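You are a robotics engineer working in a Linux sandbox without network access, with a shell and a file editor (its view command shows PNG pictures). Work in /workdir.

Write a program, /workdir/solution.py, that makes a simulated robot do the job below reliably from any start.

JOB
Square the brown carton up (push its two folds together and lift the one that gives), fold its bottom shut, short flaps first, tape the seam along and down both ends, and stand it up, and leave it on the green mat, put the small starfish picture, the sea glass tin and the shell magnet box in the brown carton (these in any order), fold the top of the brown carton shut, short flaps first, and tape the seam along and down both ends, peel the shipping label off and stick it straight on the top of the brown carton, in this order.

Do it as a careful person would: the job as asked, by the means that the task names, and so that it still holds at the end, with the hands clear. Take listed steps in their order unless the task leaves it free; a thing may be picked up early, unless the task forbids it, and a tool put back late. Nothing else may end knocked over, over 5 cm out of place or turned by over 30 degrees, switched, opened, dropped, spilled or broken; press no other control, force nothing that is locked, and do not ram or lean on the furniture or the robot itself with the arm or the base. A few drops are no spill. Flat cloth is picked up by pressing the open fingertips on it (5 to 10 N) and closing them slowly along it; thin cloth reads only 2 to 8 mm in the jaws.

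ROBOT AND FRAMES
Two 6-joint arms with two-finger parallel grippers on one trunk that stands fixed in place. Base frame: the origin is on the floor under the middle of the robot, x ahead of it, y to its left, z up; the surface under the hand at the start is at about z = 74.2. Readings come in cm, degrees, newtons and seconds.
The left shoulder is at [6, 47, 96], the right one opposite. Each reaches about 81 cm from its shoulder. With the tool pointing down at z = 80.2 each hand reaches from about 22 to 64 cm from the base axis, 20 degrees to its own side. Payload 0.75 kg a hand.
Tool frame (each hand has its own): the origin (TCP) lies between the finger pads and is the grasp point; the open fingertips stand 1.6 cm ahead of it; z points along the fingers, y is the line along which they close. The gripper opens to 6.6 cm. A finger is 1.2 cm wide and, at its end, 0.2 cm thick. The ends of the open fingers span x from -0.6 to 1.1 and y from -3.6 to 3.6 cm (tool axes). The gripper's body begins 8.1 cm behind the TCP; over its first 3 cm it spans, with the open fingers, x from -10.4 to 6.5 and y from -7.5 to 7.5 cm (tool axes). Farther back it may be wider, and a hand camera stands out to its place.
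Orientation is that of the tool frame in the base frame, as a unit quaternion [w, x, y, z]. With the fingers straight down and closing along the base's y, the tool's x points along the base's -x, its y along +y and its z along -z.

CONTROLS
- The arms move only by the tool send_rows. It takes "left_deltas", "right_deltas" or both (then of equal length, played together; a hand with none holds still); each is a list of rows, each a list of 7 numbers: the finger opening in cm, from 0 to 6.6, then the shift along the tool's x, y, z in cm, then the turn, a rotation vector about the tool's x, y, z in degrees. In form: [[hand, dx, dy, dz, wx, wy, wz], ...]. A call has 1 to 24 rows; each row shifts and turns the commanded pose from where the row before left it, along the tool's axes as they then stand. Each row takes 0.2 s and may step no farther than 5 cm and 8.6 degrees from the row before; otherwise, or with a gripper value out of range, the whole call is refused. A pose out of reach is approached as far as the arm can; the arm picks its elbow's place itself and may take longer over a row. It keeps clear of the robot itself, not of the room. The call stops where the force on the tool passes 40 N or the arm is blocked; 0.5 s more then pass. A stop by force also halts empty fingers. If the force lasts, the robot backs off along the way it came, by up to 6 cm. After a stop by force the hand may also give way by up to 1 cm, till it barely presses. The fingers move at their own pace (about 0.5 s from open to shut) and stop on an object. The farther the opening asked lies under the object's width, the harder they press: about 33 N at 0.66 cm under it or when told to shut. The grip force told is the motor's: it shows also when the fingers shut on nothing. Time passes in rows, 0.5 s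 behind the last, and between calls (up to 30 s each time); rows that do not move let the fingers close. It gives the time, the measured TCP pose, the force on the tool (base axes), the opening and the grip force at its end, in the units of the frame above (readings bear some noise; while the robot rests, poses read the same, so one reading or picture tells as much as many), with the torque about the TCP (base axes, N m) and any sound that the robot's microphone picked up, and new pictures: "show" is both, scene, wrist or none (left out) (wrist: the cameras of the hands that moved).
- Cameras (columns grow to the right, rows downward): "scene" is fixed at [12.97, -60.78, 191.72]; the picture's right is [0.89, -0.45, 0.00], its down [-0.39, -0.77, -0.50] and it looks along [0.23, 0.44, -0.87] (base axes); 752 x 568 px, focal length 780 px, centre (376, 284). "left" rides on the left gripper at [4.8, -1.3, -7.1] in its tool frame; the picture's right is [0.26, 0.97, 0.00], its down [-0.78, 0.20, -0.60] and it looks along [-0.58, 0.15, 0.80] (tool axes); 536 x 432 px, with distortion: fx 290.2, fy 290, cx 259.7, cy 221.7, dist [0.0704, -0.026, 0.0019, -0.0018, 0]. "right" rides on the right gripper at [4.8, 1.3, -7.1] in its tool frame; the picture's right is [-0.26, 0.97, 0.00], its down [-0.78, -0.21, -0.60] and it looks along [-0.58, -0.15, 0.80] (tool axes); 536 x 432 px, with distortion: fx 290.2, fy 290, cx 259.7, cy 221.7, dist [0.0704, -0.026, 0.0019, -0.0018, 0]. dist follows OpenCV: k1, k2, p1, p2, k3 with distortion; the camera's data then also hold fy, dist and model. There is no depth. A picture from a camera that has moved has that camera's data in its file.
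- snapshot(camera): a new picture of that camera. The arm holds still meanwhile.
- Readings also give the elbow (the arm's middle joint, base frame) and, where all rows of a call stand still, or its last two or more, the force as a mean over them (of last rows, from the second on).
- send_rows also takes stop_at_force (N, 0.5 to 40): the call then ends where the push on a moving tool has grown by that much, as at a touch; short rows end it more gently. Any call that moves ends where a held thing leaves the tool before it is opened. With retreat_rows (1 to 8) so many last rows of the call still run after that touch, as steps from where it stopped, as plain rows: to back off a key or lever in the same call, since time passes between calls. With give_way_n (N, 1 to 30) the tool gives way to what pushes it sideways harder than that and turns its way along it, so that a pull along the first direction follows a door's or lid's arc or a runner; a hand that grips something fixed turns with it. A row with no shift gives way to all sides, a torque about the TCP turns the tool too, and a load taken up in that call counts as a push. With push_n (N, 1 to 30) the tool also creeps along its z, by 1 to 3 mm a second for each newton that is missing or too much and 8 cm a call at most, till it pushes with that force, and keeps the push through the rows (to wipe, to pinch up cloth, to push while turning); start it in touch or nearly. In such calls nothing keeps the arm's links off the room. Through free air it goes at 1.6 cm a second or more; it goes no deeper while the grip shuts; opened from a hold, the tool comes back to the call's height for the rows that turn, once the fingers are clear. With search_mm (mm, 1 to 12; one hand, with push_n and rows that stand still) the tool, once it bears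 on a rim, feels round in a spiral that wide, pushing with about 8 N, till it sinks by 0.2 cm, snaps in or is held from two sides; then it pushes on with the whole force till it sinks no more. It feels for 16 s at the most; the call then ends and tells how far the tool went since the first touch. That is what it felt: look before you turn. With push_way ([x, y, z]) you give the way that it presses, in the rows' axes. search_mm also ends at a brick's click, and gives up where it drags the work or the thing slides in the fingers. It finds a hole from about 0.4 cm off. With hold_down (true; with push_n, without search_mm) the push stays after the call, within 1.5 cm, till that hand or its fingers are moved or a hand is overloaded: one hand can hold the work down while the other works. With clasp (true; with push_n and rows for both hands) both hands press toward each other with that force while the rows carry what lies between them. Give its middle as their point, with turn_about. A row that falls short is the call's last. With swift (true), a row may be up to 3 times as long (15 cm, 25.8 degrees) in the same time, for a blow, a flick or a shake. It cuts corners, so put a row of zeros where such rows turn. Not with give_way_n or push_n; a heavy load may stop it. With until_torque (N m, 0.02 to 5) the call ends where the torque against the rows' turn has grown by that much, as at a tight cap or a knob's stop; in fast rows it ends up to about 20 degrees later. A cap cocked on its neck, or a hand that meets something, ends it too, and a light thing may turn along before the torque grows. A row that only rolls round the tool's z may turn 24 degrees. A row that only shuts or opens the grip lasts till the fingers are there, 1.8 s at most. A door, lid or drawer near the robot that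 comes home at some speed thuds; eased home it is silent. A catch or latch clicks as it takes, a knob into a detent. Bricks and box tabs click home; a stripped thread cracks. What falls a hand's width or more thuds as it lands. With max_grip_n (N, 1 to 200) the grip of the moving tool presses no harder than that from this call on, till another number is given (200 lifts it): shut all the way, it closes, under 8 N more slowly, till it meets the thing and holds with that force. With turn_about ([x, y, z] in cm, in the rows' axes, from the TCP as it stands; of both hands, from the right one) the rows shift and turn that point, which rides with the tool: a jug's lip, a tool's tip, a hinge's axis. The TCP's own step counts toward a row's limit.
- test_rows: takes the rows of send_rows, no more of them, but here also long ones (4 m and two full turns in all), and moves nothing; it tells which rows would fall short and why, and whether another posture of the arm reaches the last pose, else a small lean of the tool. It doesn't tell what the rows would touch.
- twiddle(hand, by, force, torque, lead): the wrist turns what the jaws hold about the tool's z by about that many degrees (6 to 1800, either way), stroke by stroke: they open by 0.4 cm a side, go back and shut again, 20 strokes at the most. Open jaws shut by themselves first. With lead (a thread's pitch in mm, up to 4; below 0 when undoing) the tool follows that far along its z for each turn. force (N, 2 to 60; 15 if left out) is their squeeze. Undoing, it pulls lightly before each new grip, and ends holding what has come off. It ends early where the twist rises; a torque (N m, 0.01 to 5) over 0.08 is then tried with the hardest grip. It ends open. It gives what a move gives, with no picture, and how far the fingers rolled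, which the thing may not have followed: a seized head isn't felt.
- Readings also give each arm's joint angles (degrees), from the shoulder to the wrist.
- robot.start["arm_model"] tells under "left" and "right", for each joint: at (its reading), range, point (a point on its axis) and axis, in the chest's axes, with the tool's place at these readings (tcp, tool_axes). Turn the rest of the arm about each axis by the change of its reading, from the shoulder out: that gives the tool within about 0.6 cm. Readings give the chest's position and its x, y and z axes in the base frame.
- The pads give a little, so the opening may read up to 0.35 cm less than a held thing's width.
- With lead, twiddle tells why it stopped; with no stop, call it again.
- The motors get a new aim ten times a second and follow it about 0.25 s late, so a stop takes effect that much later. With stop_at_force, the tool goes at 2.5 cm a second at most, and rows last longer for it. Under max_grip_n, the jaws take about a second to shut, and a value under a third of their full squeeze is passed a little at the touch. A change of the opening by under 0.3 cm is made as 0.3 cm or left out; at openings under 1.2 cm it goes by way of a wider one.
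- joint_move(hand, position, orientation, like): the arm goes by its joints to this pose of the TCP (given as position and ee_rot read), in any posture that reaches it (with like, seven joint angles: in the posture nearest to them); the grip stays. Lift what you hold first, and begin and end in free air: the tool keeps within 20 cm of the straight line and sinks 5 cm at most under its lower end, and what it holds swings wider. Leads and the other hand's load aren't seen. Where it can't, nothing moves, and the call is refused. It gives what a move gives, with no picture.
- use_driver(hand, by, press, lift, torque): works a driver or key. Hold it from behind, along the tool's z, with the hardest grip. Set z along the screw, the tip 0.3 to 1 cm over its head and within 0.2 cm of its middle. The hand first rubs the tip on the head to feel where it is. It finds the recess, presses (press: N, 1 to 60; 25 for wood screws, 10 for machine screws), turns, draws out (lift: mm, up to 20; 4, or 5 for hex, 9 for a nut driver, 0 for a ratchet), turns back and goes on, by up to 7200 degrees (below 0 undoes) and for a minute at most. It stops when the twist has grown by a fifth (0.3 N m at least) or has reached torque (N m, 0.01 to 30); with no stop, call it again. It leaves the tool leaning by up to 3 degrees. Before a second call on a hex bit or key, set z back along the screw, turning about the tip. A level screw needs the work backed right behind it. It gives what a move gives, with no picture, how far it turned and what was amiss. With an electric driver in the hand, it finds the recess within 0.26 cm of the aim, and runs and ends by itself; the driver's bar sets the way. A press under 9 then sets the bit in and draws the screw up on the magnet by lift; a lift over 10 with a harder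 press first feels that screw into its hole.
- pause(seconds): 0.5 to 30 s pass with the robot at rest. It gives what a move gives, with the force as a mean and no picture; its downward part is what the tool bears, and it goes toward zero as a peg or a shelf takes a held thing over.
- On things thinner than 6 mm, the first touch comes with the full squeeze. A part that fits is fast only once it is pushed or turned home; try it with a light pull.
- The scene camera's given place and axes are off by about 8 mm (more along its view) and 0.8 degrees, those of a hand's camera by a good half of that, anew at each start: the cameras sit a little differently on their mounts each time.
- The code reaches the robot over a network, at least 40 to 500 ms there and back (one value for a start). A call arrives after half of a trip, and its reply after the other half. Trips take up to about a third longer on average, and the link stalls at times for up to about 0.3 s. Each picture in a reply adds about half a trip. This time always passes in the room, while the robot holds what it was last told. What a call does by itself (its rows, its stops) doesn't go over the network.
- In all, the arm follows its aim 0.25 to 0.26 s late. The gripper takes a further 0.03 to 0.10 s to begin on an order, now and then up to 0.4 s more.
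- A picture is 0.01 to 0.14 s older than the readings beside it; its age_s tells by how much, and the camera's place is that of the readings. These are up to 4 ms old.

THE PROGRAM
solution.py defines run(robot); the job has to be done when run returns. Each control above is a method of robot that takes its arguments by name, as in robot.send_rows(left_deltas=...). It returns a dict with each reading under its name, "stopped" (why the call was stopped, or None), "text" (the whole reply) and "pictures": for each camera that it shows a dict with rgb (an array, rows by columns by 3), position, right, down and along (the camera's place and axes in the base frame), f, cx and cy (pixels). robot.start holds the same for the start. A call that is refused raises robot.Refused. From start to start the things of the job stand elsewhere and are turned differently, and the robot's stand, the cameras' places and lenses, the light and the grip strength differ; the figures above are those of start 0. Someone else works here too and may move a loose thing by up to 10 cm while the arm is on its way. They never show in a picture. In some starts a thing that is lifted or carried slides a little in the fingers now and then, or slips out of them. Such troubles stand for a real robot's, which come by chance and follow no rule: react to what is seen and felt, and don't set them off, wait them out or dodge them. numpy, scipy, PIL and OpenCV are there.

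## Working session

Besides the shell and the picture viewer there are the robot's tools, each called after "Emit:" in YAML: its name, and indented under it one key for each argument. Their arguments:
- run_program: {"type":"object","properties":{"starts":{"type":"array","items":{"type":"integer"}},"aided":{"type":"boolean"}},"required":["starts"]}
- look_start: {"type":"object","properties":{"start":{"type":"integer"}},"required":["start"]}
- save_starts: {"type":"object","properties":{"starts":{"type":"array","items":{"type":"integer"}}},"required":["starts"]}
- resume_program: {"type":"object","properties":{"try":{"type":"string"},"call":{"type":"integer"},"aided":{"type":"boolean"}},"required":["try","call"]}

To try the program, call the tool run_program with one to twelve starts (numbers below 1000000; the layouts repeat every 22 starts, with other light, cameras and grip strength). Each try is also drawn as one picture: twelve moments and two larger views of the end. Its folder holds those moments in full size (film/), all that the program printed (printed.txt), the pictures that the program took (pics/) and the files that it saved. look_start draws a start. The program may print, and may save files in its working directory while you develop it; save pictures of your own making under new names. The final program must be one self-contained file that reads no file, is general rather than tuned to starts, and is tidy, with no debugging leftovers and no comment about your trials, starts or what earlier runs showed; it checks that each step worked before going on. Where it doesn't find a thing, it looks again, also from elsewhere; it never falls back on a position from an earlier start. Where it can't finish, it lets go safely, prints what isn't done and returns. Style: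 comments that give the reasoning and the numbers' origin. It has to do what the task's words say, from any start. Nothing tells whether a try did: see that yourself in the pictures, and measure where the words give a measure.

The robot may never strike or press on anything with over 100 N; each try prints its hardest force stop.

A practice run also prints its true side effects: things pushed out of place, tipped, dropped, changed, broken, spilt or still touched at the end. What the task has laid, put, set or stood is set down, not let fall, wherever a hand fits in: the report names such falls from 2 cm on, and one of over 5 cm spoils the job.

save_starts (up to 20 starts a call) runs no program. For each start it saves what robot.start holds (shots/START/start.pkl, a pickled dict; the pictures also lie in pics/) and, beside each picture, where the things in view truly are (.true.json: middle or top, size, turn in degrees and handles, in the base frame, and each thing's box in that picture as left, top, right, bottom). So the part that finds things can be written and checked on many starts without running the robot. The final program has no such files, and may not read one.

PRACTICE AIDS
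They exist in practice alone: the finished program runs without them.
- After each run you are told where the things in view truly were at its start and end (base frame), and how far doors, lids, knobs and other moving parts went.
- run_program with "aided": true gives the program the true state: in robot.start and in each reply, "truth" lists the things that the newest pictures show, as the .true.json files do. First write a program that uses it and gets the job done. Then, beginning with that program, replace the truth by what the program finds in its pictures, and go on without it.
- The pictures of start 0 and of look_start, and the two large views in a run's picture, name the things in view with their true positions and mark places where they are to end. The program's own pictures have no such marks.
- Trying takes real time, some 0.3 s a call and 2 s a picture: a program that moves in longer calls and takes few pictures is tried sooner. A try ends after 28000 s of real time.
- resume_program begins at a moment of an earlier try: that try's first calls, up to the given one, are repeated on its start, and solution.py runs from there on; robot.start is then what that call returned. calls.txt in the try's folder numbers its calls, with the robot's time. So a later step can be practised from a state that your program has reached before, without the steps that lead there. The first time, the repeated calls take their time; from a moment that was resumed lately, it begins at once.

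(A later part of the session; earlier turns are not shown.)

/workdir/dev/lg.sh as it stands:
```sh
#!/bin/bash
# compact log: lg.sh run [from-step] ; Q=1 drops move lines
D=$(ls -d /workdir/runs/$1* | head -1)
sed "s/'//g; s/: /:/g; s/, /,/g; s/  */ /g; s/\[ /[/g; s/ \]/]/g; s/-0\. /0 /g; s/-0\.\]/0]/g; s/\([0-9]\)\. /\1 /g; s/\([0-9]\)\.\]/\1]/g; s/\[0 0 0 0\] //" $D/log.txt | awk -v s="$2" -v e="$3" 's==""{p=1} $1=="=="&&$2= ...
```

Emit:
resume_program:
  try: "065_start15"
  call: 604
  aided: true

```text
start 15: the program ran to its end; ended at 1468 s after 58 calls; force stops 0; side effects: none; picture: runs/072_start15/film.png
truly, at the start (base frame, cm): brown carton middle [44.1, -5.3, 74.4], turned -108.0 degrees; green mat top [47.8, -6.5, 74.2], turned -90.0 degrees; small starfish picture middle [44.9, 22.7, 75.6], turned -11.0 degrees; brown carton inside top [40.1, -4.0, 82.0], turned -108.0 degrees; sea glass tin middle [34.0, 24.7, 75.8], turned -68.0 degrees; shell magnet box middle [43.9, 32.1, 75.6], turned 165.0 degrees; shipping label middle [58.0, 25.9, 81.5], turned -56.0 degrees; brown carton front bottom flap middle [35.9, -2.6, 74.4], turned to 0.0 degrees (shut 90.0, open 0.0); brown carton left bottom flap middle [37.3, 0.6, 75.0], turned to 0.0 degrees (shut 90.0, open 0.0); brown carton back bottom flap middle [31.3, -16.9, 75.3], turned to 0.0 degrees (shut 90.0, open 0.0); brown carton left wall middle [45.2, -1.9, 75.0], turned to 2.0 degrees (shut 90.0, open 0.0); brown carton back wall middle [39.5, -19.5, 75.3], turned to 178.0 degrees (shut 90.0, open 0.0); brown carton front top flap middle [52.3, -7.9, 74.4], turned to 0.0 degrees (shut 90.0, open 0.0); brown carton left top flap middle [53.0, -4.4, 75.0],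 turned to 0.0 degrees (shut 90.0, open 0.0); brown carton back top flap middle [47.7, -22.2, 75.3], turned to 0.0 degrees (shut 90.0, open 0.0); label feeder middle [60.1, 27.3, 77.7], turned -56.0 degrees
truly, at the end (base frame, cm): brown carton middle [52.8, -2.4, 79.2], turned -58.0 degrees; shipping label middle [58.0, 25.9, 81.5], turned -56.0 degrees; label feeder middle [60.1, 27.3, 77.7], turned -56.0 degrees; brown carton left top flap middle [42.5, -0.3, 83.6], turned to 90.0 degrees (shut 90.0, open 0.0); brown carton left wall middle [40.4, 2.9, 79.2], turned to 89.0 degrees (shut 90.0, open 0.0); blue tape gun middle [45.9, -45.7, 76.9], turned 1.0 degrees
truly, parts that move: brown carton front bottom flap turns from 90 (shut) to 0 (open) degrees: 0 at the start, 0 to 0 on the way, 0 at the end; brown carton left bottom flap turns from 90 (shut) to 0 (open) degrees: 0 at the start, 0 to 0 on the way, 0 at the end; brown carton back bottom flap turns from 90 (shut) to 0 (open) degrees: 0 at the start, 0 to 0 on the way, 0 at the end; brown carton left wall turns from 90 (shut) to 0 (open) degrees: 2 at the start, 2 to 89 on the way, 89 at the end; brown carton back wall turns from 90 (shut) to 0 (open) degrees: 178 at the start, 91 to 178 on the way, 91 at the end; brown carton front top flap turns from 90 (shut) to 0 (open) degrees: 0 at the start, 0 to 90.3 on the way, 90.3 at the end; brown carton left top flap turns from 90 (shut) to 0 (open) degrees: 0 at the start, 0 to 90 on the way, 90 at the end; brown carton back top flap turns from 90 (shut) to 0 (open) degrees: 0 at the start, 0 to 89.9 on the way, 89.9 at the end
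```

```bash
cd /workdir && cat runs/072_start15/printed.txt; cat dev/lg2.sh; dev/lg2.sh 072 2>&1 | tail -70
```

```text
#!/bin/bash
# like lg.sh with truth joined to the move line; no e[] for idle
W=${W:-200} /workdir/dev/lg.sh "$@" | awk '/^ T/{ $1=""; printf " |%s",$0; next}{printf "\n%s",$0} END{print ""}' | sed 's/ t90//; s/ \[[0-9 -]*\] err/ err/; s/ cpu.*[0-9] |/ |/; s/ cpu [0-9.]*$//' | sed "s, bb:90,,; s, fb:90,,; s, lb:90,,; s, rb:90,,; s, lw:89,,; s, lw:90,," | grep -v '^ *~\|^ *\^'

resumed /workdir/runs/065_start15/ck_604.pkl look2 1.2
== look2 call 604 t 1351
== label call 604 t 1351
 carton [41.8 -7.8] turn -44.8 skew 90 err [0.1 -0.5] turn 0.2 skew 1 agree 0.98 misfit 732 | bt:90 ft:90 lt:90 rt:90 C[47.0,-1.8,79.2] y-45
612 l[40 0.4 90.8] e[0 0 0.5] F[-1 1 -2] g0 r[43.7 -15.6 90.3] e[0.2 0.3 0] F[2 2 0] g0
613 l[40 0.4 84.8] e[0 0 0.5] F[0 0 1] g0 r[43.6 -15.6 84.5] e[0 0.3 0.2] F[1 1 2] g0
614 l[39.8 0.3 84.4] e[-0.1 0 0.1] F[2 -3 7] g0 r[43.6 -15.6 84.4] e[0.1 0.3 0.1] F[1 1 5] g0
615 l[46.7 1.4 84.4] e[-0.6 -0.2 0] F[-7 5 6] g0 r[46.3 -14.9 84.4] e[-0.2 0.1 0.1] F[-4 -2 7] g0 | bt:90 ft:90 lt:90 rt:90 C[52.8,-2.4,79.2] y-58
616 l[47.2 1.6 85.1] e[0 0 0] F[-1 1 -3] g0 r[46.4 -15.1 84.7] e[0 -0.1 -0.4] F[0 0 -2] g0
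617 l[47.2 1.6 90.2] e[-0.1 0 -0.1] F[-1 0 -1] g0 r[46.6 -15.2 89.9] e[0.1 -0.2 -0.4] F[0 -1 -3] g0
 carton [46.5 -7.1] turn -58.5 skew 90 err [0.1 -0.6] turn -0.5 skew 1 agree 0.98 misfit 1035 | bt:90 ft:90 lt:90 C[52.8,-2.4,79.2] y-58
 spot shipping label none 0.61
 spot shipping label 0.80 [58.2 25.7] 34 err [0.2 -0.2] 0
 spot shipping label none 0.59
 spot shipping label 0.80 [58.2 25.6] 34 err [0.2 -0.3] 0
 spot shipping label none 0.62
 spot shipping label 0.80 [58.2 25.7] 34 err [0.2 -0.2] 0
 spot shipping label none 0.61
 spot shipping label 0.80 [58.2 25.7] 34 err [0.2 -0.2] 0
 spot shipping label none 0.63
 spot shipping label 0.80 [58.2 25.7] 34 err [0.2 -0.2] 0
 File "solution.py",line 1718,in stick_label
 hold = self.peel_label()
 File "solution.py",line 1697,in peel_label
 path = self.reach_for(left,LABEL,choose,6.6)
 File "solution.py",line 1061,in reach_for
 raise Trouble("the %s could not be made out from close by" % kind.name)
<run_path>.Trouble:the shipping label could not be made out from close by
```

View /workdir/runs/072_start15/film.png

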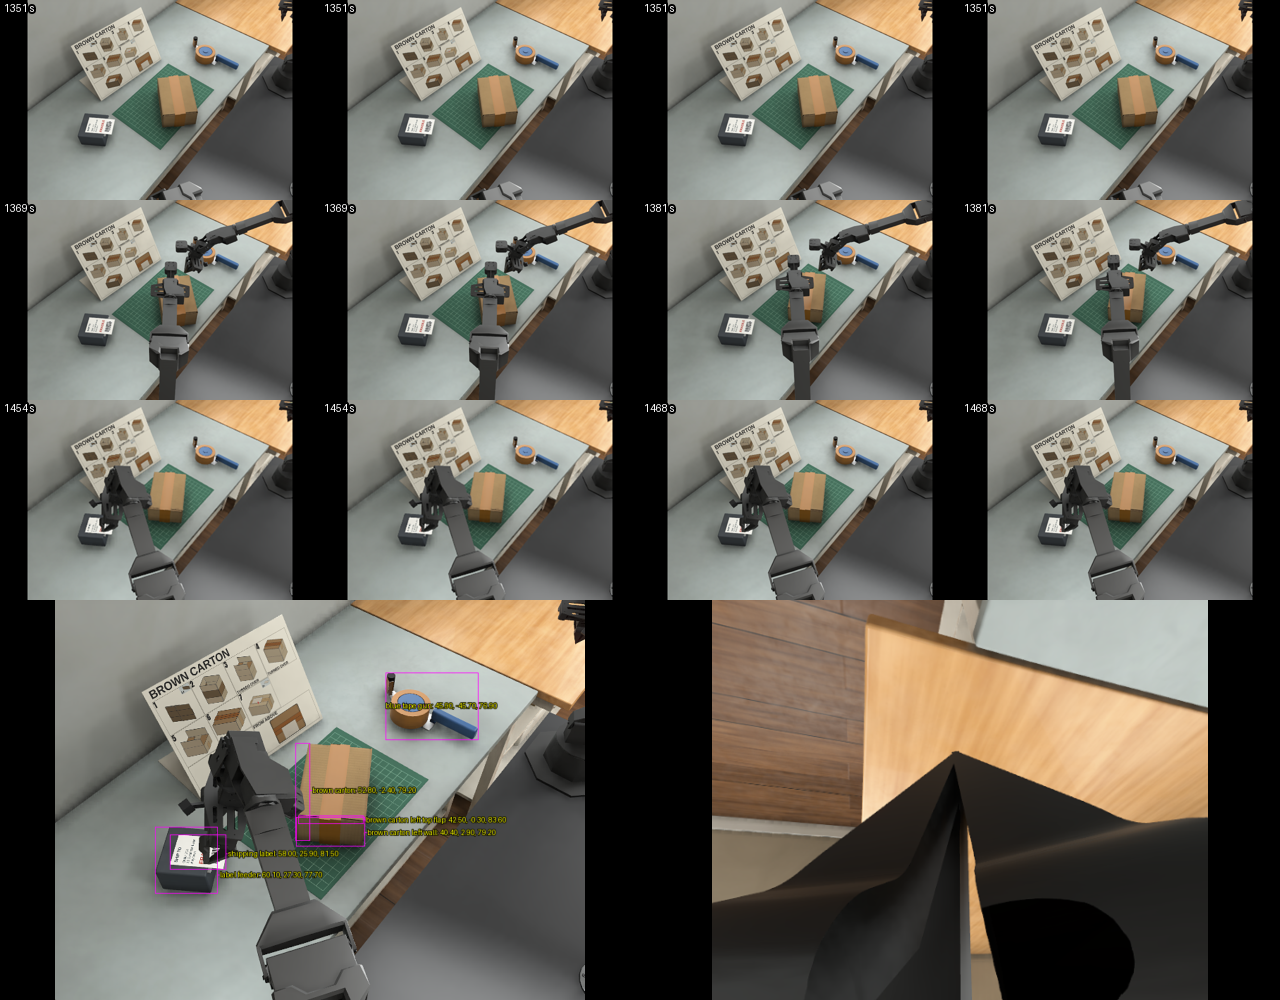

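```bash
cd /workdir && ls runs/072_start15/pics | tail -30; cat src/f_sight.py src/c_view.py src/d_things.py
```

```text
673_scene.json
673_scene.png
680_scene.json
680_scene.png
688_scene.json
688_scene.png
698_left.json
698_left.png
701_left.json
701_left.png
707_left.json
707_left.png
710_left.json
710_left.png
713_left.json
713_left.png
716_left.json
716_left.png
722_left.json
722_left.png
726_left.json
726_left.png
729_left.json
729_left.png
732_left.json
732_left.png
# ----------------------------------------------------------------------------
# Looking: where the mat, the carton and the loose things are.
# ----------------------------------------------------------------------------
# What the arms keep off without looking: all that lies low on the table, and the leaflet,
# a tent 27 cm high whose front leans back by 20 degrees, from 4 cm or more behind the mat.
LOW_THINGS = (pose((55, 0, TABLE)), vec(38, 70, 6))
LEAFLET = (pose((61.5, -11, TABLE), rot(Y, 20)) @ pose((12, 0, 14)), vec(12, 31, 14))
GRID = slab(range(-14, 15, 2), range(-20, 21, 2), MAT)


class Sight(Mover):
    def __init__(self, robot):
        super().__init__(robot)
        self.scene = self.scene_as_told = View(robot.start["pictures"]["scene"]).pose
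        self.mat = self.carton = None
        self.places = {}  # {kind: pose} of what lies on the table
        self.sightings = []  # of the mat's grid
        self.clutter = False  # scene pixels that have the carton's colour but are not the carton

    def things(self, but=None):
        leaflet = shifted(LEAFLET[0], X * (0 if self.mat is None else max(0, self.mat[0, 3] - 42.5))), LEAFLET[1]
        return [leaflet] + [(M @ B, half) for kind, M in self.places.items() if kind is not but for B, half in kind.boxes]

    def obstacles(self):
        return [LOW_THINGS] + self.things() + (self.carton.boxes() if self.carton else [])

    def look(self, arm=None):
        """A picture from a hand's camera, or else from the scene camera."""
        name = arm.name if arm else "scene"
        self.take(self.robot.pause(seconds=0.5))
        view = View(self.robot.snapshot(camera=name)["pictures"][name])
        if arm:
            view.pose = arm.read @ arm.mount
            view.hide(arm.shape()[:2] + self.other(arm).shape())
        else:
            view.pose = self.scene
            view.hide(self.left.shape() + self.right.shape())
            view.clear *= np.logical_not(self.clutter & (view.card > 0.2))
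        return view

    def find_mat(self):
        """The mat and the flat carton, as the scene camera tells them before it is calibrated."""
        for posture in (PARK, PARK + vec(-30, -25, 0, 0, 0, 0)):
            for arm in self.arms:
                self.travel(arm, posture)
            view = self.look()
            mat, _ = view.search(GREEN_MAT, (45, 0), 25, GREEN_MAT.turns, 0.5)
            flat, _ = view.search(FLAT_CARTON, mat, 18, FLAT_CARTON.turns, 0.5)

            def parts(p):
                return GREEN_MAT.at(level_pose(*p[:3])) + Carton("lying", *p[3:], skew=2).parts()

            fit, agreement = view.match([view.green, view.card], parts, (*mat, *flat), (2, 2, 4) * 2)
            if agreement > 0.8:
                self.mat, self.carton = level_pose(*fit[:3]), Carton("lying", *fit[3:], skew=2)
                carton = cv2.dilate(view.paint(self.carton.parts()), np.ones((13, 13))) > 0
                self.clutter = cv2.dilate(np.uint8((view.card > 0.2) & ~carton), np.ones((3, 3))) > 0
                return
        raise Trouble("the mat with the flat carton was not found")

    def grid_views(self, arm):
        """Joint angles from which the hand's camera sees much of the grid, each unlike those before."""
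        rng, boxes, (M, half), views = np.random.default_rng(len(self.sightings)), self.obstacles(), self.carton.bounds(), []
        spots = place(self.mat, GRID)
        spots = spots[(np.abs(place(inv(M), spots)) > half + 0.5).any(1)]
        for _ in range(1500):
            way = rot_exp((*rng.normal(size=2) * 22, 0)) @ -Z
            R = axes(way, x=rng.normal(size=3)) @ rot(X, -12)  # the fingers hide the lower part of the picture
            camera = pose(rng.choice(spots) - way * rng.uniform(22, 32), R)
            Q, margin = arm.follow(arm.ik(camera @ inv(arm.mount))[0][rng.integers(2)], [camera @ inv(arm.mount)])
            if margin > 8 and way[2] < -0.75 and arm.clearance(Q, boxes, self.other(arm))[0] > 3:
                x, y, z = place(inv(camera), spots).T
                rays = spots + np.linspace(0, 1, 25)[:, None, None] * (camera[:3, 3] - spots)
                hidden = (np.abs(place(inv(M), rays)) < half).all(2).any(0)
                views.append((Q[0], ((abs(x) < 0.8 * z) & (abs(y + 0.3 * z) < 0.4 * z) & ~hidden).sum()))
        taken = [motors + arm.zero for a, motors, *_ in self.sightings if a is arm]
        for _ in range(min(10, len(views))):
            q, _ = max(views, key=lambda v: v[1] * min([norm(v[0] - t) for t in taken] + [130]))
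            taken.append(q)
            yield q

    def calibrate(self, wanted):
        """Take so many more pictures of the grid with each hand, then set arms and scene camera by them."""
        for arm in self.arms:
            self.park(self.other(arm))
            enough = len(self.sightings) + wanted
            for q in self.grid_views(arm):
                self.travel(arm, q, grip=6.6)
                grid = read_grid(self.look(arm), self.mat, self.carton)
                self.sightings += [(arm, arm.motors, *grid)] if grid else []
                if len(self.sightings) == enough:
                    break
        self.park(*self.arms)
        if not self.sightings:
            raise Trouble("the mat's grid could not be read")
        zeros = [arm.zero for arm in self.arms]
        self.mat, self.sightings = calibrate(self.arms, self.sightings, self.mat)
        for arm, zero in zip(self.arms, zeros):
            arm.q = arm.q + arm.zero - zero
        self.scene = self.scene_as_told
        view, carton = self.look(), self.carton

        def camera(p):
            return self.scene @ pose(p[:3], rot_exp(p[3:6]))

        def parts(p):  # moving the things the other way is the same as moving the camera
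            things = GREEN_MAT.at(self.mat) + carton.changed(p[6:]).parts()
            return [(place(self.scene @ inv(camera(p)), corners), number) for corners, number in things]

        fit, _ = view.match([view.green, view.card], parts, np.zeros(10), (0.8, 0.8, 1.2, 0.8, 0.8, 0.8, 3, 3, 5, 0.5))
        self.scene, self.carton = camera(fit), carton.changed(fit[6:10])

    def find_carton(self, guess=None, skew=0.01, flaps=0.01):
        """Fit the carton to a scene picture; skew and flaps say how far those may be off the guess."""
        view, guess, best = self.look(), guess or self.carton, None
        spread = (4, 4, 10, skew) + (flaps,) * 4 * (flaps > 1)
        # Someone may have moved it by 10 cm: where the fit is poor, begin from places round about.
        for x, y in [(0, 0)] + [(8 * cos(a), 8 * sin(a)) for a in range(0, 360, 60)]:
            start = guess.changed((x, y, 0, 0))
            fit, agreement = view.match([view.green, view.card], lambda p: GREEN_MAT.at(self.mat) + start.changed(p).parts(),
                                        np.zeros(len(spread)), spread, (16, 8, 4, 2, 1))
            if best is None or view.misfit < best[0]:
                best = view.misfit, agreement, start.changed(fit)
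            if best[1] > 0.9:
                break
        if best[1] < 0.8:
            raise Trouble("the carton is not as it should be")
        before, self.carton = self.carton, best[2]
        return max(norm(vec(self.carton.x - before.x, self.carton.y - before.y)), abs(self.carton.turn - before.turn) / 5)

    def look_from(self, arm, spot, far):
        """Look at a spot with a hand's camera, as steeply as the arm allows."""
        options, boxes = [], self.obstacles()
        for tilt in (0, 15, 30, 45):
            for side in range(0, 360, 45 if tilt else 360):
                way = pointing(rot(Z, side) @ X, tilt, Y)[:, 2]
                for turn in range(0, 360, 30):
                    M = pose(spot - far * way, axes(way, x=rot(Z, turn) @ X) @ rot(X, -15)) @ inv(arm.mount)
                    Q, margin = arm.posture([M])
                    if margin > 5 and arm.clearance(Q, boxes, self.other(arm))[0] > 2:
                        options.append(Q[0])
            if options:
                self.travel(arm, min(options, key=lambda q: np.abs((q - arm.q) * SWEEP).sum()), grip=6.6)
                return self.look(arm)
        return None

    def spot(self, view, kind, centre, reach):
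        """Find a loose thing in a view.  The mat's edge and the other things could pass for it, so they are left out."""
        mat = (view.paint(GREEN_MAT.at(self.mat)) > 0) & (view.green > 0.3)
        hidden = cv2.dilate(np.uint8(mat), np.ones((9, 9))) > 0
        M = view.find(kind, centre, reach, hidden)
        if kind is GUN and M is not None:  # its parts lie at different heights, which the flat pattern ignores
            fit, _ = view.match([view.blue, view.orange], lambda p: GUN.at(M @ level_pose(*p)), (0, 0, 0), (1, 1, 4), (4, 2, 1))
            M = M @ level_pose(*fit)
        return M

    def survey(self, arm, kinds):
        """Find things on an arm's side of the table, from several places if need be."""
        scores = {}
        for x, y, far in ((42, 35, 42), (58, 35, 42), (32, 35, 36), (48, 48, 36), (48, 22, 36), (65, 45, 36)):
            spot = vec(x, (y + 8 * (arm is self.right)) * arm.side, TABLE + 3)
            view = self.look_from(arm, spot, far)
            for kind in kinds if view else []:
                M = self.spot(view, kind, spot, 25)
                if M is not None and view.score > scores.get(kind, 0):
                    self.places[kind], scores[kind] = M, view.score
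            if all(scores.get(kind, 0) > 0.65 for kind in kinds):
                return
        for kind in kinds:
            if kind not in scores:
                raise Trouble("the %s was not found" % kind.name)

    def reach_for(self, arm, kind, choose, grip):
        """Bring a hand over a loose thing and look again from there, as it may be moved meanwhile.

        choose gives the path for the thing's pose; its first pose has the thing in the hand's picture.
        """
        for _ in range(5):
            before = self.places[kind]
            path = choose(before)
            self.approach({arm: path}, grip)
            M = self.spot(self.look(arm), kind, before[:2, 3], 12)
            if M is None:
                self.survey(arm, [kind])
                continue
            M = self.places[kind] = pose(M[:3, 3], before[:3, :3]) if kind is TIN else M
            if steps_between(M, before, 1.5, 8) == 1:
                return [M @ inv(before) @ P for P in path]
        raise Trouble("the %s could not be made out from close by" % kind.name)


# ----------------------------------------------------------------------------
# Pictures: colour maps, and the fit of a painted model to them.
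# ----------------------------------------------------------------------------
def ramp(value, low, high):
    return np.clip((value - low) / (high - low), 0, 1)


def tones(log):
    """Log colour as brightness, at half weight because shadows change it, and two ratios that they do not."""
    return log.mean(-1) / 2, log[..., 0] - log[..., 1], log[..., 2] - log[..., 1]


class View:
    """A picture, straightened to that of a pinhole camera, and the camera's pose."""

    def __init__(self, picture):
        f = picture["f"]
        self.K = np.array([[f, 0, picture["cx"]], [0, picture.get("fy", f), picture["cy"]], [0, 0, 1]])
        self.rgb = cv2.undistort(np.ascontiguousarray(picture["rgb"]), self.K, vec(*picture.get("dist", [0] * 5)))
        self.pose = pose(picture["position"], axes(picture["along"], x=vec(*picture["right"])))
        self.clear = cv2.erode(np.float32(self.rgb.max(2) > 0), np.ones((7, 7)), borderValue=0)
        log = np.log(cv2.GaussianBlur(self.rgb.astype(np.float32), (0, 0), 0.7) + 8)
        self.shade, self.redness, self.blueness = _, red, blue = tones(log)
        # The cameras' colour casts move the ratios by under 0.1.
        self.card = ramp(red - blue, 0.2, 0.4)  # carton 0.55, tape 1.0, table and paper under 0.2
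        self.paper = 1 - self.card
        self.orange = ramp(red - blue, 0.7, 0.9)
        self.blue = ramp(blue - red, 0.3, 0.5) * ramp(blue, 0.1, 0.18)  # the gun's hub and handle
        self.teal = ramp(-red, 0.15, 0.3) * ramp(blue, -0.09, -0.04) * ramp(-blue, -0.2, -0.13)
        green = ramp(-red - blue, 0.2, 0.45) * ramp(-blue, 0.02, 0.07)
        self.green = cv2.morphologyEx(green, cv2.MORPH_CLOSE, np.ones((5, 5)))  # across the mat's grid lines

        self.mat = np.maximum(self.green, self.card / 2)  # under the carton there may or may not be mat

    def hide(self, shapes):
        """Leave out what these parts of the robot may cover, except where it has a thing's colour."""
        coloured = np.maximum.reduce([self.card, self.green, self.blue, self.teal]) > 0.5
        self.clear *= (self.paint([(corners, 1) for corners in shapes]) == 0) | coloured

    def pixels(self, points):
        c = place(inv(self.pose), points) @ self.K.T
        return c[..., :2] / np.maximum(c[..., 2:], 0.1)

    def at_level(self, pixels, z):
        pixels = np.asarray(pixels, float)
        rays = np.concatenate([pixels, np.ones_like(pixels[..., :1])], -1) @ (self.pose[:3, :3] @ inv(self.K)).T
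        return self.pose[:3, 3] + rays * (z - self.pose[2, 3]) / np.minimum(rays[..., 2:], -1e-3)

    def sample(self, image, points, border=cv2.BORDER_CONSTANT):
        uv = self.pixels(points).astype(np.float32).reshape(-1, points.shape[-2], 2)
        out = cv2.remap(image, uv[..., 0], uv[..., 1], cv2.INTER_LINEAR, borderMode=border)
        return out.reshape(points.shape[:-1] + image.shape[2:])

    def outline(self, corners):
        """The convex outline in pixels of a set of corners, without what lies behind the camera."""
        depth = (corners - self.pose[:3, 3]) @ self.pose[:3, 2] - 3
        if depth.min() < 0:
            i, k = np.nonzero((depth[:, None] > 0) & (depth < 0))
            cuts = corners[i] + (corners[k] - corners[i]) * (depth[i] / (depth[i] - depth[k]))[:, None]
            corners = np.vstack([corners[depth > 0], cuts])
        return cv2.convexHull(self.pixels(corners).astype(np.float32))[:, 0] if len(corners) else np.zeros((1, 2))

    def paint(self, parts, corner=(0, 0), size=None, scale=1.0):
        """The number of the last of the parts, (corners, number), that covers each pixel of a window."""
        image = np.zeros(size or self.clear.shape, np.uint8)
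        for corners, number in parts:
            points = (self.outline(corners) + 0.5 - corner) * scale - 0.5
            cv2.fillPoly(image, [np.round(points * 16).astype(np.int32)], number, shift=4)
        return image

    def search(self, kind, centre, reach, turns, cell, hidden=False):
        """Correlate a thing's pattern with the picture seen from above: the best (x, y, turn) and its score."""
        image = np.dstack([getattr(self, name) for name in kind.maps])
        shown = (self.clear > 0) & np.logical_not(hidden)
        image = np.where(shown[..., None], image, np.median(image[shown], 0)).astype(np.float32)
        pattern, corner = kind.pattern(cell)
        spare, best = int(reach / cell), (None, -np.inf)
        xs, ys = (corner[k] + cell * np.arange(-spare, pattern.shape[1 - k] + spare) for k in (0, 1))
        spots = np.stack(np.meshgrid(xs, ys, [kind.level]), -1)[:, :, 0]
        for turn in turns:
            M = level_pose(*centre[:2], turn)
            seen = cv2.GaussianBlur(self.sample(image, place(M, spots), cv2.BORDER_REPLICATE), (0, 0), 0.2 / cell)
            gain = cv2.matchTemplate(seen, pattern, cv2.TM_CCOEFF) / ((pattern - pattern.mean((0, 1))) ** 2).sum()
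            likeness = cv2.matchTemplate(seen, pattern, cv2.TM_CCOEFF_NORMED) ** 2 + 1e-6
            score = 2 * gain * likeness / (likeness + gain ** 2)  # 1 only for the same pattern at the same contrast
            row, column = np.unravel_index(score.argmax(), score.shape)
            if score.max() > best[1]:
                best = vec(*place(M, cell * vec(column - spare, row - spare, 0))[:2], turn), score.max()
        return best

    def find(self, kind, centre, reach, hidden):
        """The pose of a thing within reach of centre, or None if it is not there or not fully in the picture."""
        rough, _ = self.search(kind, centre, reach, kind.turns, 0.4, hidden)
        fine, self.score = self.search(kind, rough, 1.2, rough[2] + np.arange(-7, 7.1, 1), 0.1, hidden)
        corners = np.vstack([corners for corners, _ in kind.at(level_pose(*fine))])
        if self.score < 0.6 or self.sample(self.clear, corners[None]).mean() < 0.7:
            return None
        return level_pose(*fine)

    def match(self, maps, parts_of, start, spread, levels=(8, 4, 2, 1)):
        """Fit the numbers of a model, known to about spread, so that its parts 1, 2... cover maps 1, 2...

        Gauss-Newton on blurred pictures, from coarse to fine.  Returns the numbers and the share of
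        the model's visible area that agrees with the picture.
        """
        p, spread, shape = vec(*start), vec(*spread), np.array(self.clear.shape[::-1])

        def corners(p):
            return np.clip(self.pixels(np.vstack([c for c, _ in parts_of(p)])), -shape, 2 * shape)

        for level in levels:
            at = corners(p)
            low = np.clip(at.min(0) - 5 * level - 3, 0, shape - 8).astype(int)
            size = np.maximum((np.minimum(at.max(0) + 5 * level + 3, shape) - low) // level, 1).astype(int)
            window = np.s_[low[1]:low[1] + size[1] * level, low[0]:low[0] + size[0] * level]

            def shrink(image):
                return cv2.GaussianBlur(cv2.resize(image, tuple(size), interpolation=cv2.INTER_AREA), (0, 0), 1)

            def painted(p):
                image = self.paint(parts_of(p), low, (3 * size[1], 3 * size[0]), 3 / level)
                return np.array([shrink(np.float32(image == k + 1)) for k in range(len(maps))])

            care = shrink(self.clear[window])
            seen = np.array([shrink((m * self.clear)[window]) for m in maps]) / np.maximum(care, 0.05)
            nudges = [d / 100 for d in np.diag(spread)]
            nudges = [d * min(100, level / max(norm(corners(p + d) - at, axis=1).mean(), 1e-6)) / 2 for d in nudges]
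            for _ in range(8):
                model = painted(p)
                slopes = np.array([((painted(p + d) - painted(p - d)) * care).ravel() / (2 * d.sum()) for d in nudges])
                weight = 0.5 * level ** 2  # at full size this trusts each 15 px of outline to 0.7 px
                step = np.linalg.solve(weight * slopes @ slopes.T + np.diag(spread ** -2),
                                       weight * slopes @ ((seen - model) * care).ravel() + (start - p) / spread ** 2)
                p = p + step
                if (np.abs(step) < 0.2 * np.sum(nudges, 0)).all():
                    break
        self.misfit = float((np.abs(seen - model) * care).sum() * level ** 2)
        return p, float((np.minimum(seen, model) * care).sum() / max((model * care).sum(), 20))


# ----------------------------------------------------------------------------
# The things of the job, as measured in pictures of them.
# ----------------------------------------------------------------------------
MAT = 74.2  # height of the mat's top
HALF_LONG, HALF_SHORT, HALF_WALL, FLAP, CARD = 11.0, 7.5, 4.8, 7.45, 0.35


def slab(xs, ys, zs):
    return np.array([(x, y, z) for x in xs for y in ys for z in np.atleast_1d(zs)], float)


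def drum(x, y, radius, zs):
    return np.array([(x + radius * cos(a), y + radius * sin(a), z) for a in range(0, 360, 15) for z in np.atleast_1d(zs)])


def box(xs, ys, top, M=np.eye(4)):
    """An obstacle that stands on the table: its pose and half sizes."""
    low, high = vec(xs[0], ys[0], TABLE), vec(xs[1], ys[1], top)
    return M @ pose((low + high) / 2), (high - low) / 2


class Kind:
    """A thing's looks: convex parts, each with the values that it has in the named maps of a View.

    Its frame lies on the floor, so z is the height that a part has while the thing is on the table.
    Without maps the values are colours, for a light in which the table reads 150.
    """

    def __init__(self, name, level, parts, boxes=(), maps=None, turns=range(0, 360, 10)):
        self.name, self.level, self.parts, self.boxes, self.turns = name, level, parts, boxes, turns
        self.maps = maps or ("shade", "redness", "blueness")
        self.values = [v if maps else tones(np.log(vec(*v) / 150)) for _, v in parts]

    def at(self, M):
        return [(place(M, corners), int(np.argmax(v)) + 1) for corners, v in self.parts]

    def pattern(self, cell):
        """The thing from above with a rim of table round it, and the place of the first pixel."""
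        corners = np.vstack([c[:, :2] for c, _ in self.parts])
        low, size = corners.min(0) - 0.8, np.round((np.ptp(corners, axis=0) + 1.6) / cell).astype(int) + 1
        image = np.zeros((4 * size[1], 4 * size[0], len(self.maps)), np.float32)
        for (c, _), value in zip(self.parts, self.values):
            outline = cv2.convexHull(np.float32((c[:, :2] - low) / cell * 4 + 1.5))
            cv2.fillPoly(image, [np.round(outline * 16).astype(np.int32)], [float(v) for v in value], shift=4)
        return cv2.GaussianBlur(cv2.resize(image, tuple(size), interpolation=cv2.INTER_AREA), (0, 0), 0.2 / cell), low


WHITE = (205, 200, 198)
GREEN_MAT = Kind("green mat", MAT, [(slab((-15, 15), (-22, 22), MAT), [1])], maps=["mat"], turns=range(-30, 31, 3))
FLAT_CARTON = Kind("carton", 75, [(slab((-18.7, 18.7), (-12.3, 12.3), 75), [1])], maps=["card"], turns=range(-180, 0, 3))
TIN = Kind("sea glass tin", 77.6, [(drum(0, 0, 2.7, 77.6), WHITE), (drum(0, 0, 2.4, 77.6), (95, 160, 170))],
           [box((-2.7, 2.7), (-2.7, 2.7), 77.6)], turns=[0])
MAGNETS = Kind("shell magnet box", 77.2,
               [(slab((-4, 4), (-2.5, 2.5), 77.2), WHITE), (slab((-4, 4), (-2.5, -1), 77.2), (125, 168, 175)),
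                (slab((-3.3, 3.3), (0.5, 1.3), 77.2), (150, 148, 148))], [box((-4, 4), (-2.5, 2.5), 77.2)])
PICTURE = Kind("starfish picture", 76.6,  # sky, sea, surf, sand, the starfish and a piece of glass
               [(slab((-5, 5), ys, 76.6), colour) for ys, colour in (((1.2, 2.6), (185, 198, 205)), (
                   (-0.7, 1.2), (140, 178, 190)), ((-1.8, -0.7), WHITE), ((-2.6, -1.8), (220, 200, 170)))]
               + [(place(level_pose(2.3, 0.1, a), slab((0, 2), (-0.5, 0.5), 76.6)), (205, 175, 140)) for a in range(10, 360, 72)]
               + [(drum(-2.8, -0.7, 0.9, 76.6), (135, 188, 165))],
               [box((-5, 5), (-2.6, 2.6), 77.2)])
# x runs from the handle to the roll; the roll's axis is upright while the gun lies on the table.
GUN = Kind("tape gun", 79, [(slab((-15.35, -2.2), (-2.7, -0.7), (75.8, 77.9)), (1, 0)),
                            (drum(3.9, 0.8, 5.4, (74.6, 79.4)), (0, 1)), (drum(3.9, 0.8, 3.7, 79.6), (1, 0))],
           [box((-15.5, 0), (-3, -0.4), 78.2), box((6, 15.5), (-6.5, 2), 80)]
           + [box((-5.4, 5.4), (-2.7, 2.7), 80, level_pose(3.9, 0.8, a)) for a in (0, 60, 120)], maps=["blue", "orange"])
# The label on its feeder; its end with the bar code stands free from x = -5.7 to -2.2.
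LABEL = Kind("shipping label", 81.5,
             [(slab((-2.2, 8), (-5.7, 5.7), 81.5), (65, 65, 78)), (slab((-5.7, 5.7), (-3.8, 3.8), 81.5), WHITE),
              (slab((-4.4, -2.3), (-2.9, 2.9), 81.5), (135, 133, 131)), (slab((-0.8, 0.3), (-3.1, 3.1), 81.5), (190, 150, 145))],
             [box((-2.4, 8.6), (-6, 6), 81.6), box((-5.7, 0), (-3.8, 3.8), 81.6)])
ITEMS = (PICTURE, MAGNETS, TIN)


class Carton:
    """The carton's state.  Its frame has x along the long walls and z toward the flaps that are worked on.

    It lies on a long wall (flat at skew 2, square at 90), or stands on its top flaps, or on its bottom.
    flaps are the angles of the short (-x, +x) and the long flaps (-y, +y): 0 is straight, 90 is shut.
    """

    def __init__(self, stance, x, y, turn, skew=90, flaps=(0, 0, 0, 0)):
        self.stance, self.x, self.y, self.turn, self.skew, self.flaps = stance, x, y, turn, skew, tuple(flaps)

    def but(self, **changes):
        return Carton(**{**vars(self), **changes})

    def changed(self, p):
        """With x, y, turn, skew and perhaps the flaps changed by these amounts."""
        flaps = np.add(self.flaps, p[4:]) if len(p) > 4 else self.flaps
        return Carton(self.stance, self.x + p[0], self.y + p[1], self.turn + p[2], self.skew + p[3], flaps)

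    def squared(self, skew):
        """Opened to this skew while its lower wall stays where it is."""
        return self.changed((*self.frame[:2, 0] * HALF_SHORT * (cos(skew) - cos(self.skew)), 0, skew - self.skew))

    @property
    def frame(self):
        if self.stance == "lying":
            return level_pose(self.x, self.y, self.turn, MAT + CARD + HALF_SHORT * sin(self.skew)) @ pose(R=rot(X, 90))
        foot = FLAP + 0.15 if self.stance == "on flaps" else CARD / 2
        return level_pose(self.x, self.y, self.turn, MAT + foot + HALF_WALL)

    @property
    def rim(self):
        return self.frame @ pose(Z * HALF_WALL)

    @property
    def top(self):
        """On the shut flaps."""
        return self.frame @ pose(Z * (HALF_WALL + CARD / 2))

    def parts(self):
        across, frame, parts = vec(cos(self.skew), sin(self.skew), 0), self.frame, []
        sides = [(s * HALF_LONG * X, across * HALF_SHORT, s * np.cross(across, Z)) for s in (-1, 1)]
        sides += [(s * HALF_SHORT * across, X * HALF_LONG, s * Y) for s in (-1, 1)]
        for (middle, along, out), angle in zip(sides, self.flaps):
            spans = [(middle - Z * HALF_WALL, Z * 2 * HALF_WALL, out)]
            spans += [(middle + Z * HALF_WALL, (Z * cos(angle) - out * sin(angle)) * FLAP, out * cos(angle) + Z * sin(angle))]
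            spans += [(middle - Z * HALF_WALL, -out * FLAP, -Z) if self.stance == "on bottom" else
                      (middle - Z * HALF_WALL, -Z * FLAP, out)]
            for foot, span, face in spans:
                corners = foot + out * CARD / 2 + (SIGNS + (0, 1, 0)) @ np.array([along, span / 2, face * CARD / 2])
                parts.append((place(frame, corners), 2))
        return parts

    def bounds(self):
        corners = place(inv(self.frame), np.vstack([c for c, _ in self.parts()]))
        low, high = corners.min(0), corners.max(0)
        return self.frame @ pose((low + high) / 2), (high - low) / 2

    def boxes(self):
        """The carton as obstacles; flaps that are spread count by themselves, as a hand may go under them."""
        boxes = [self.but(flaps=np.maximum(self.flaps, 0)).bounds()]
        for angle, (corners, _) in zip(self.flaps, self.parts()[1::3]):
            edges = (corners[[4, 2, 1]] - corners[0]).T / 2
            if angle < -10:
                boxes.append((pose(corners.mean(0), edges / norm(edges, axis=0)), norm(edges, axis=0)))
        return boxes
```

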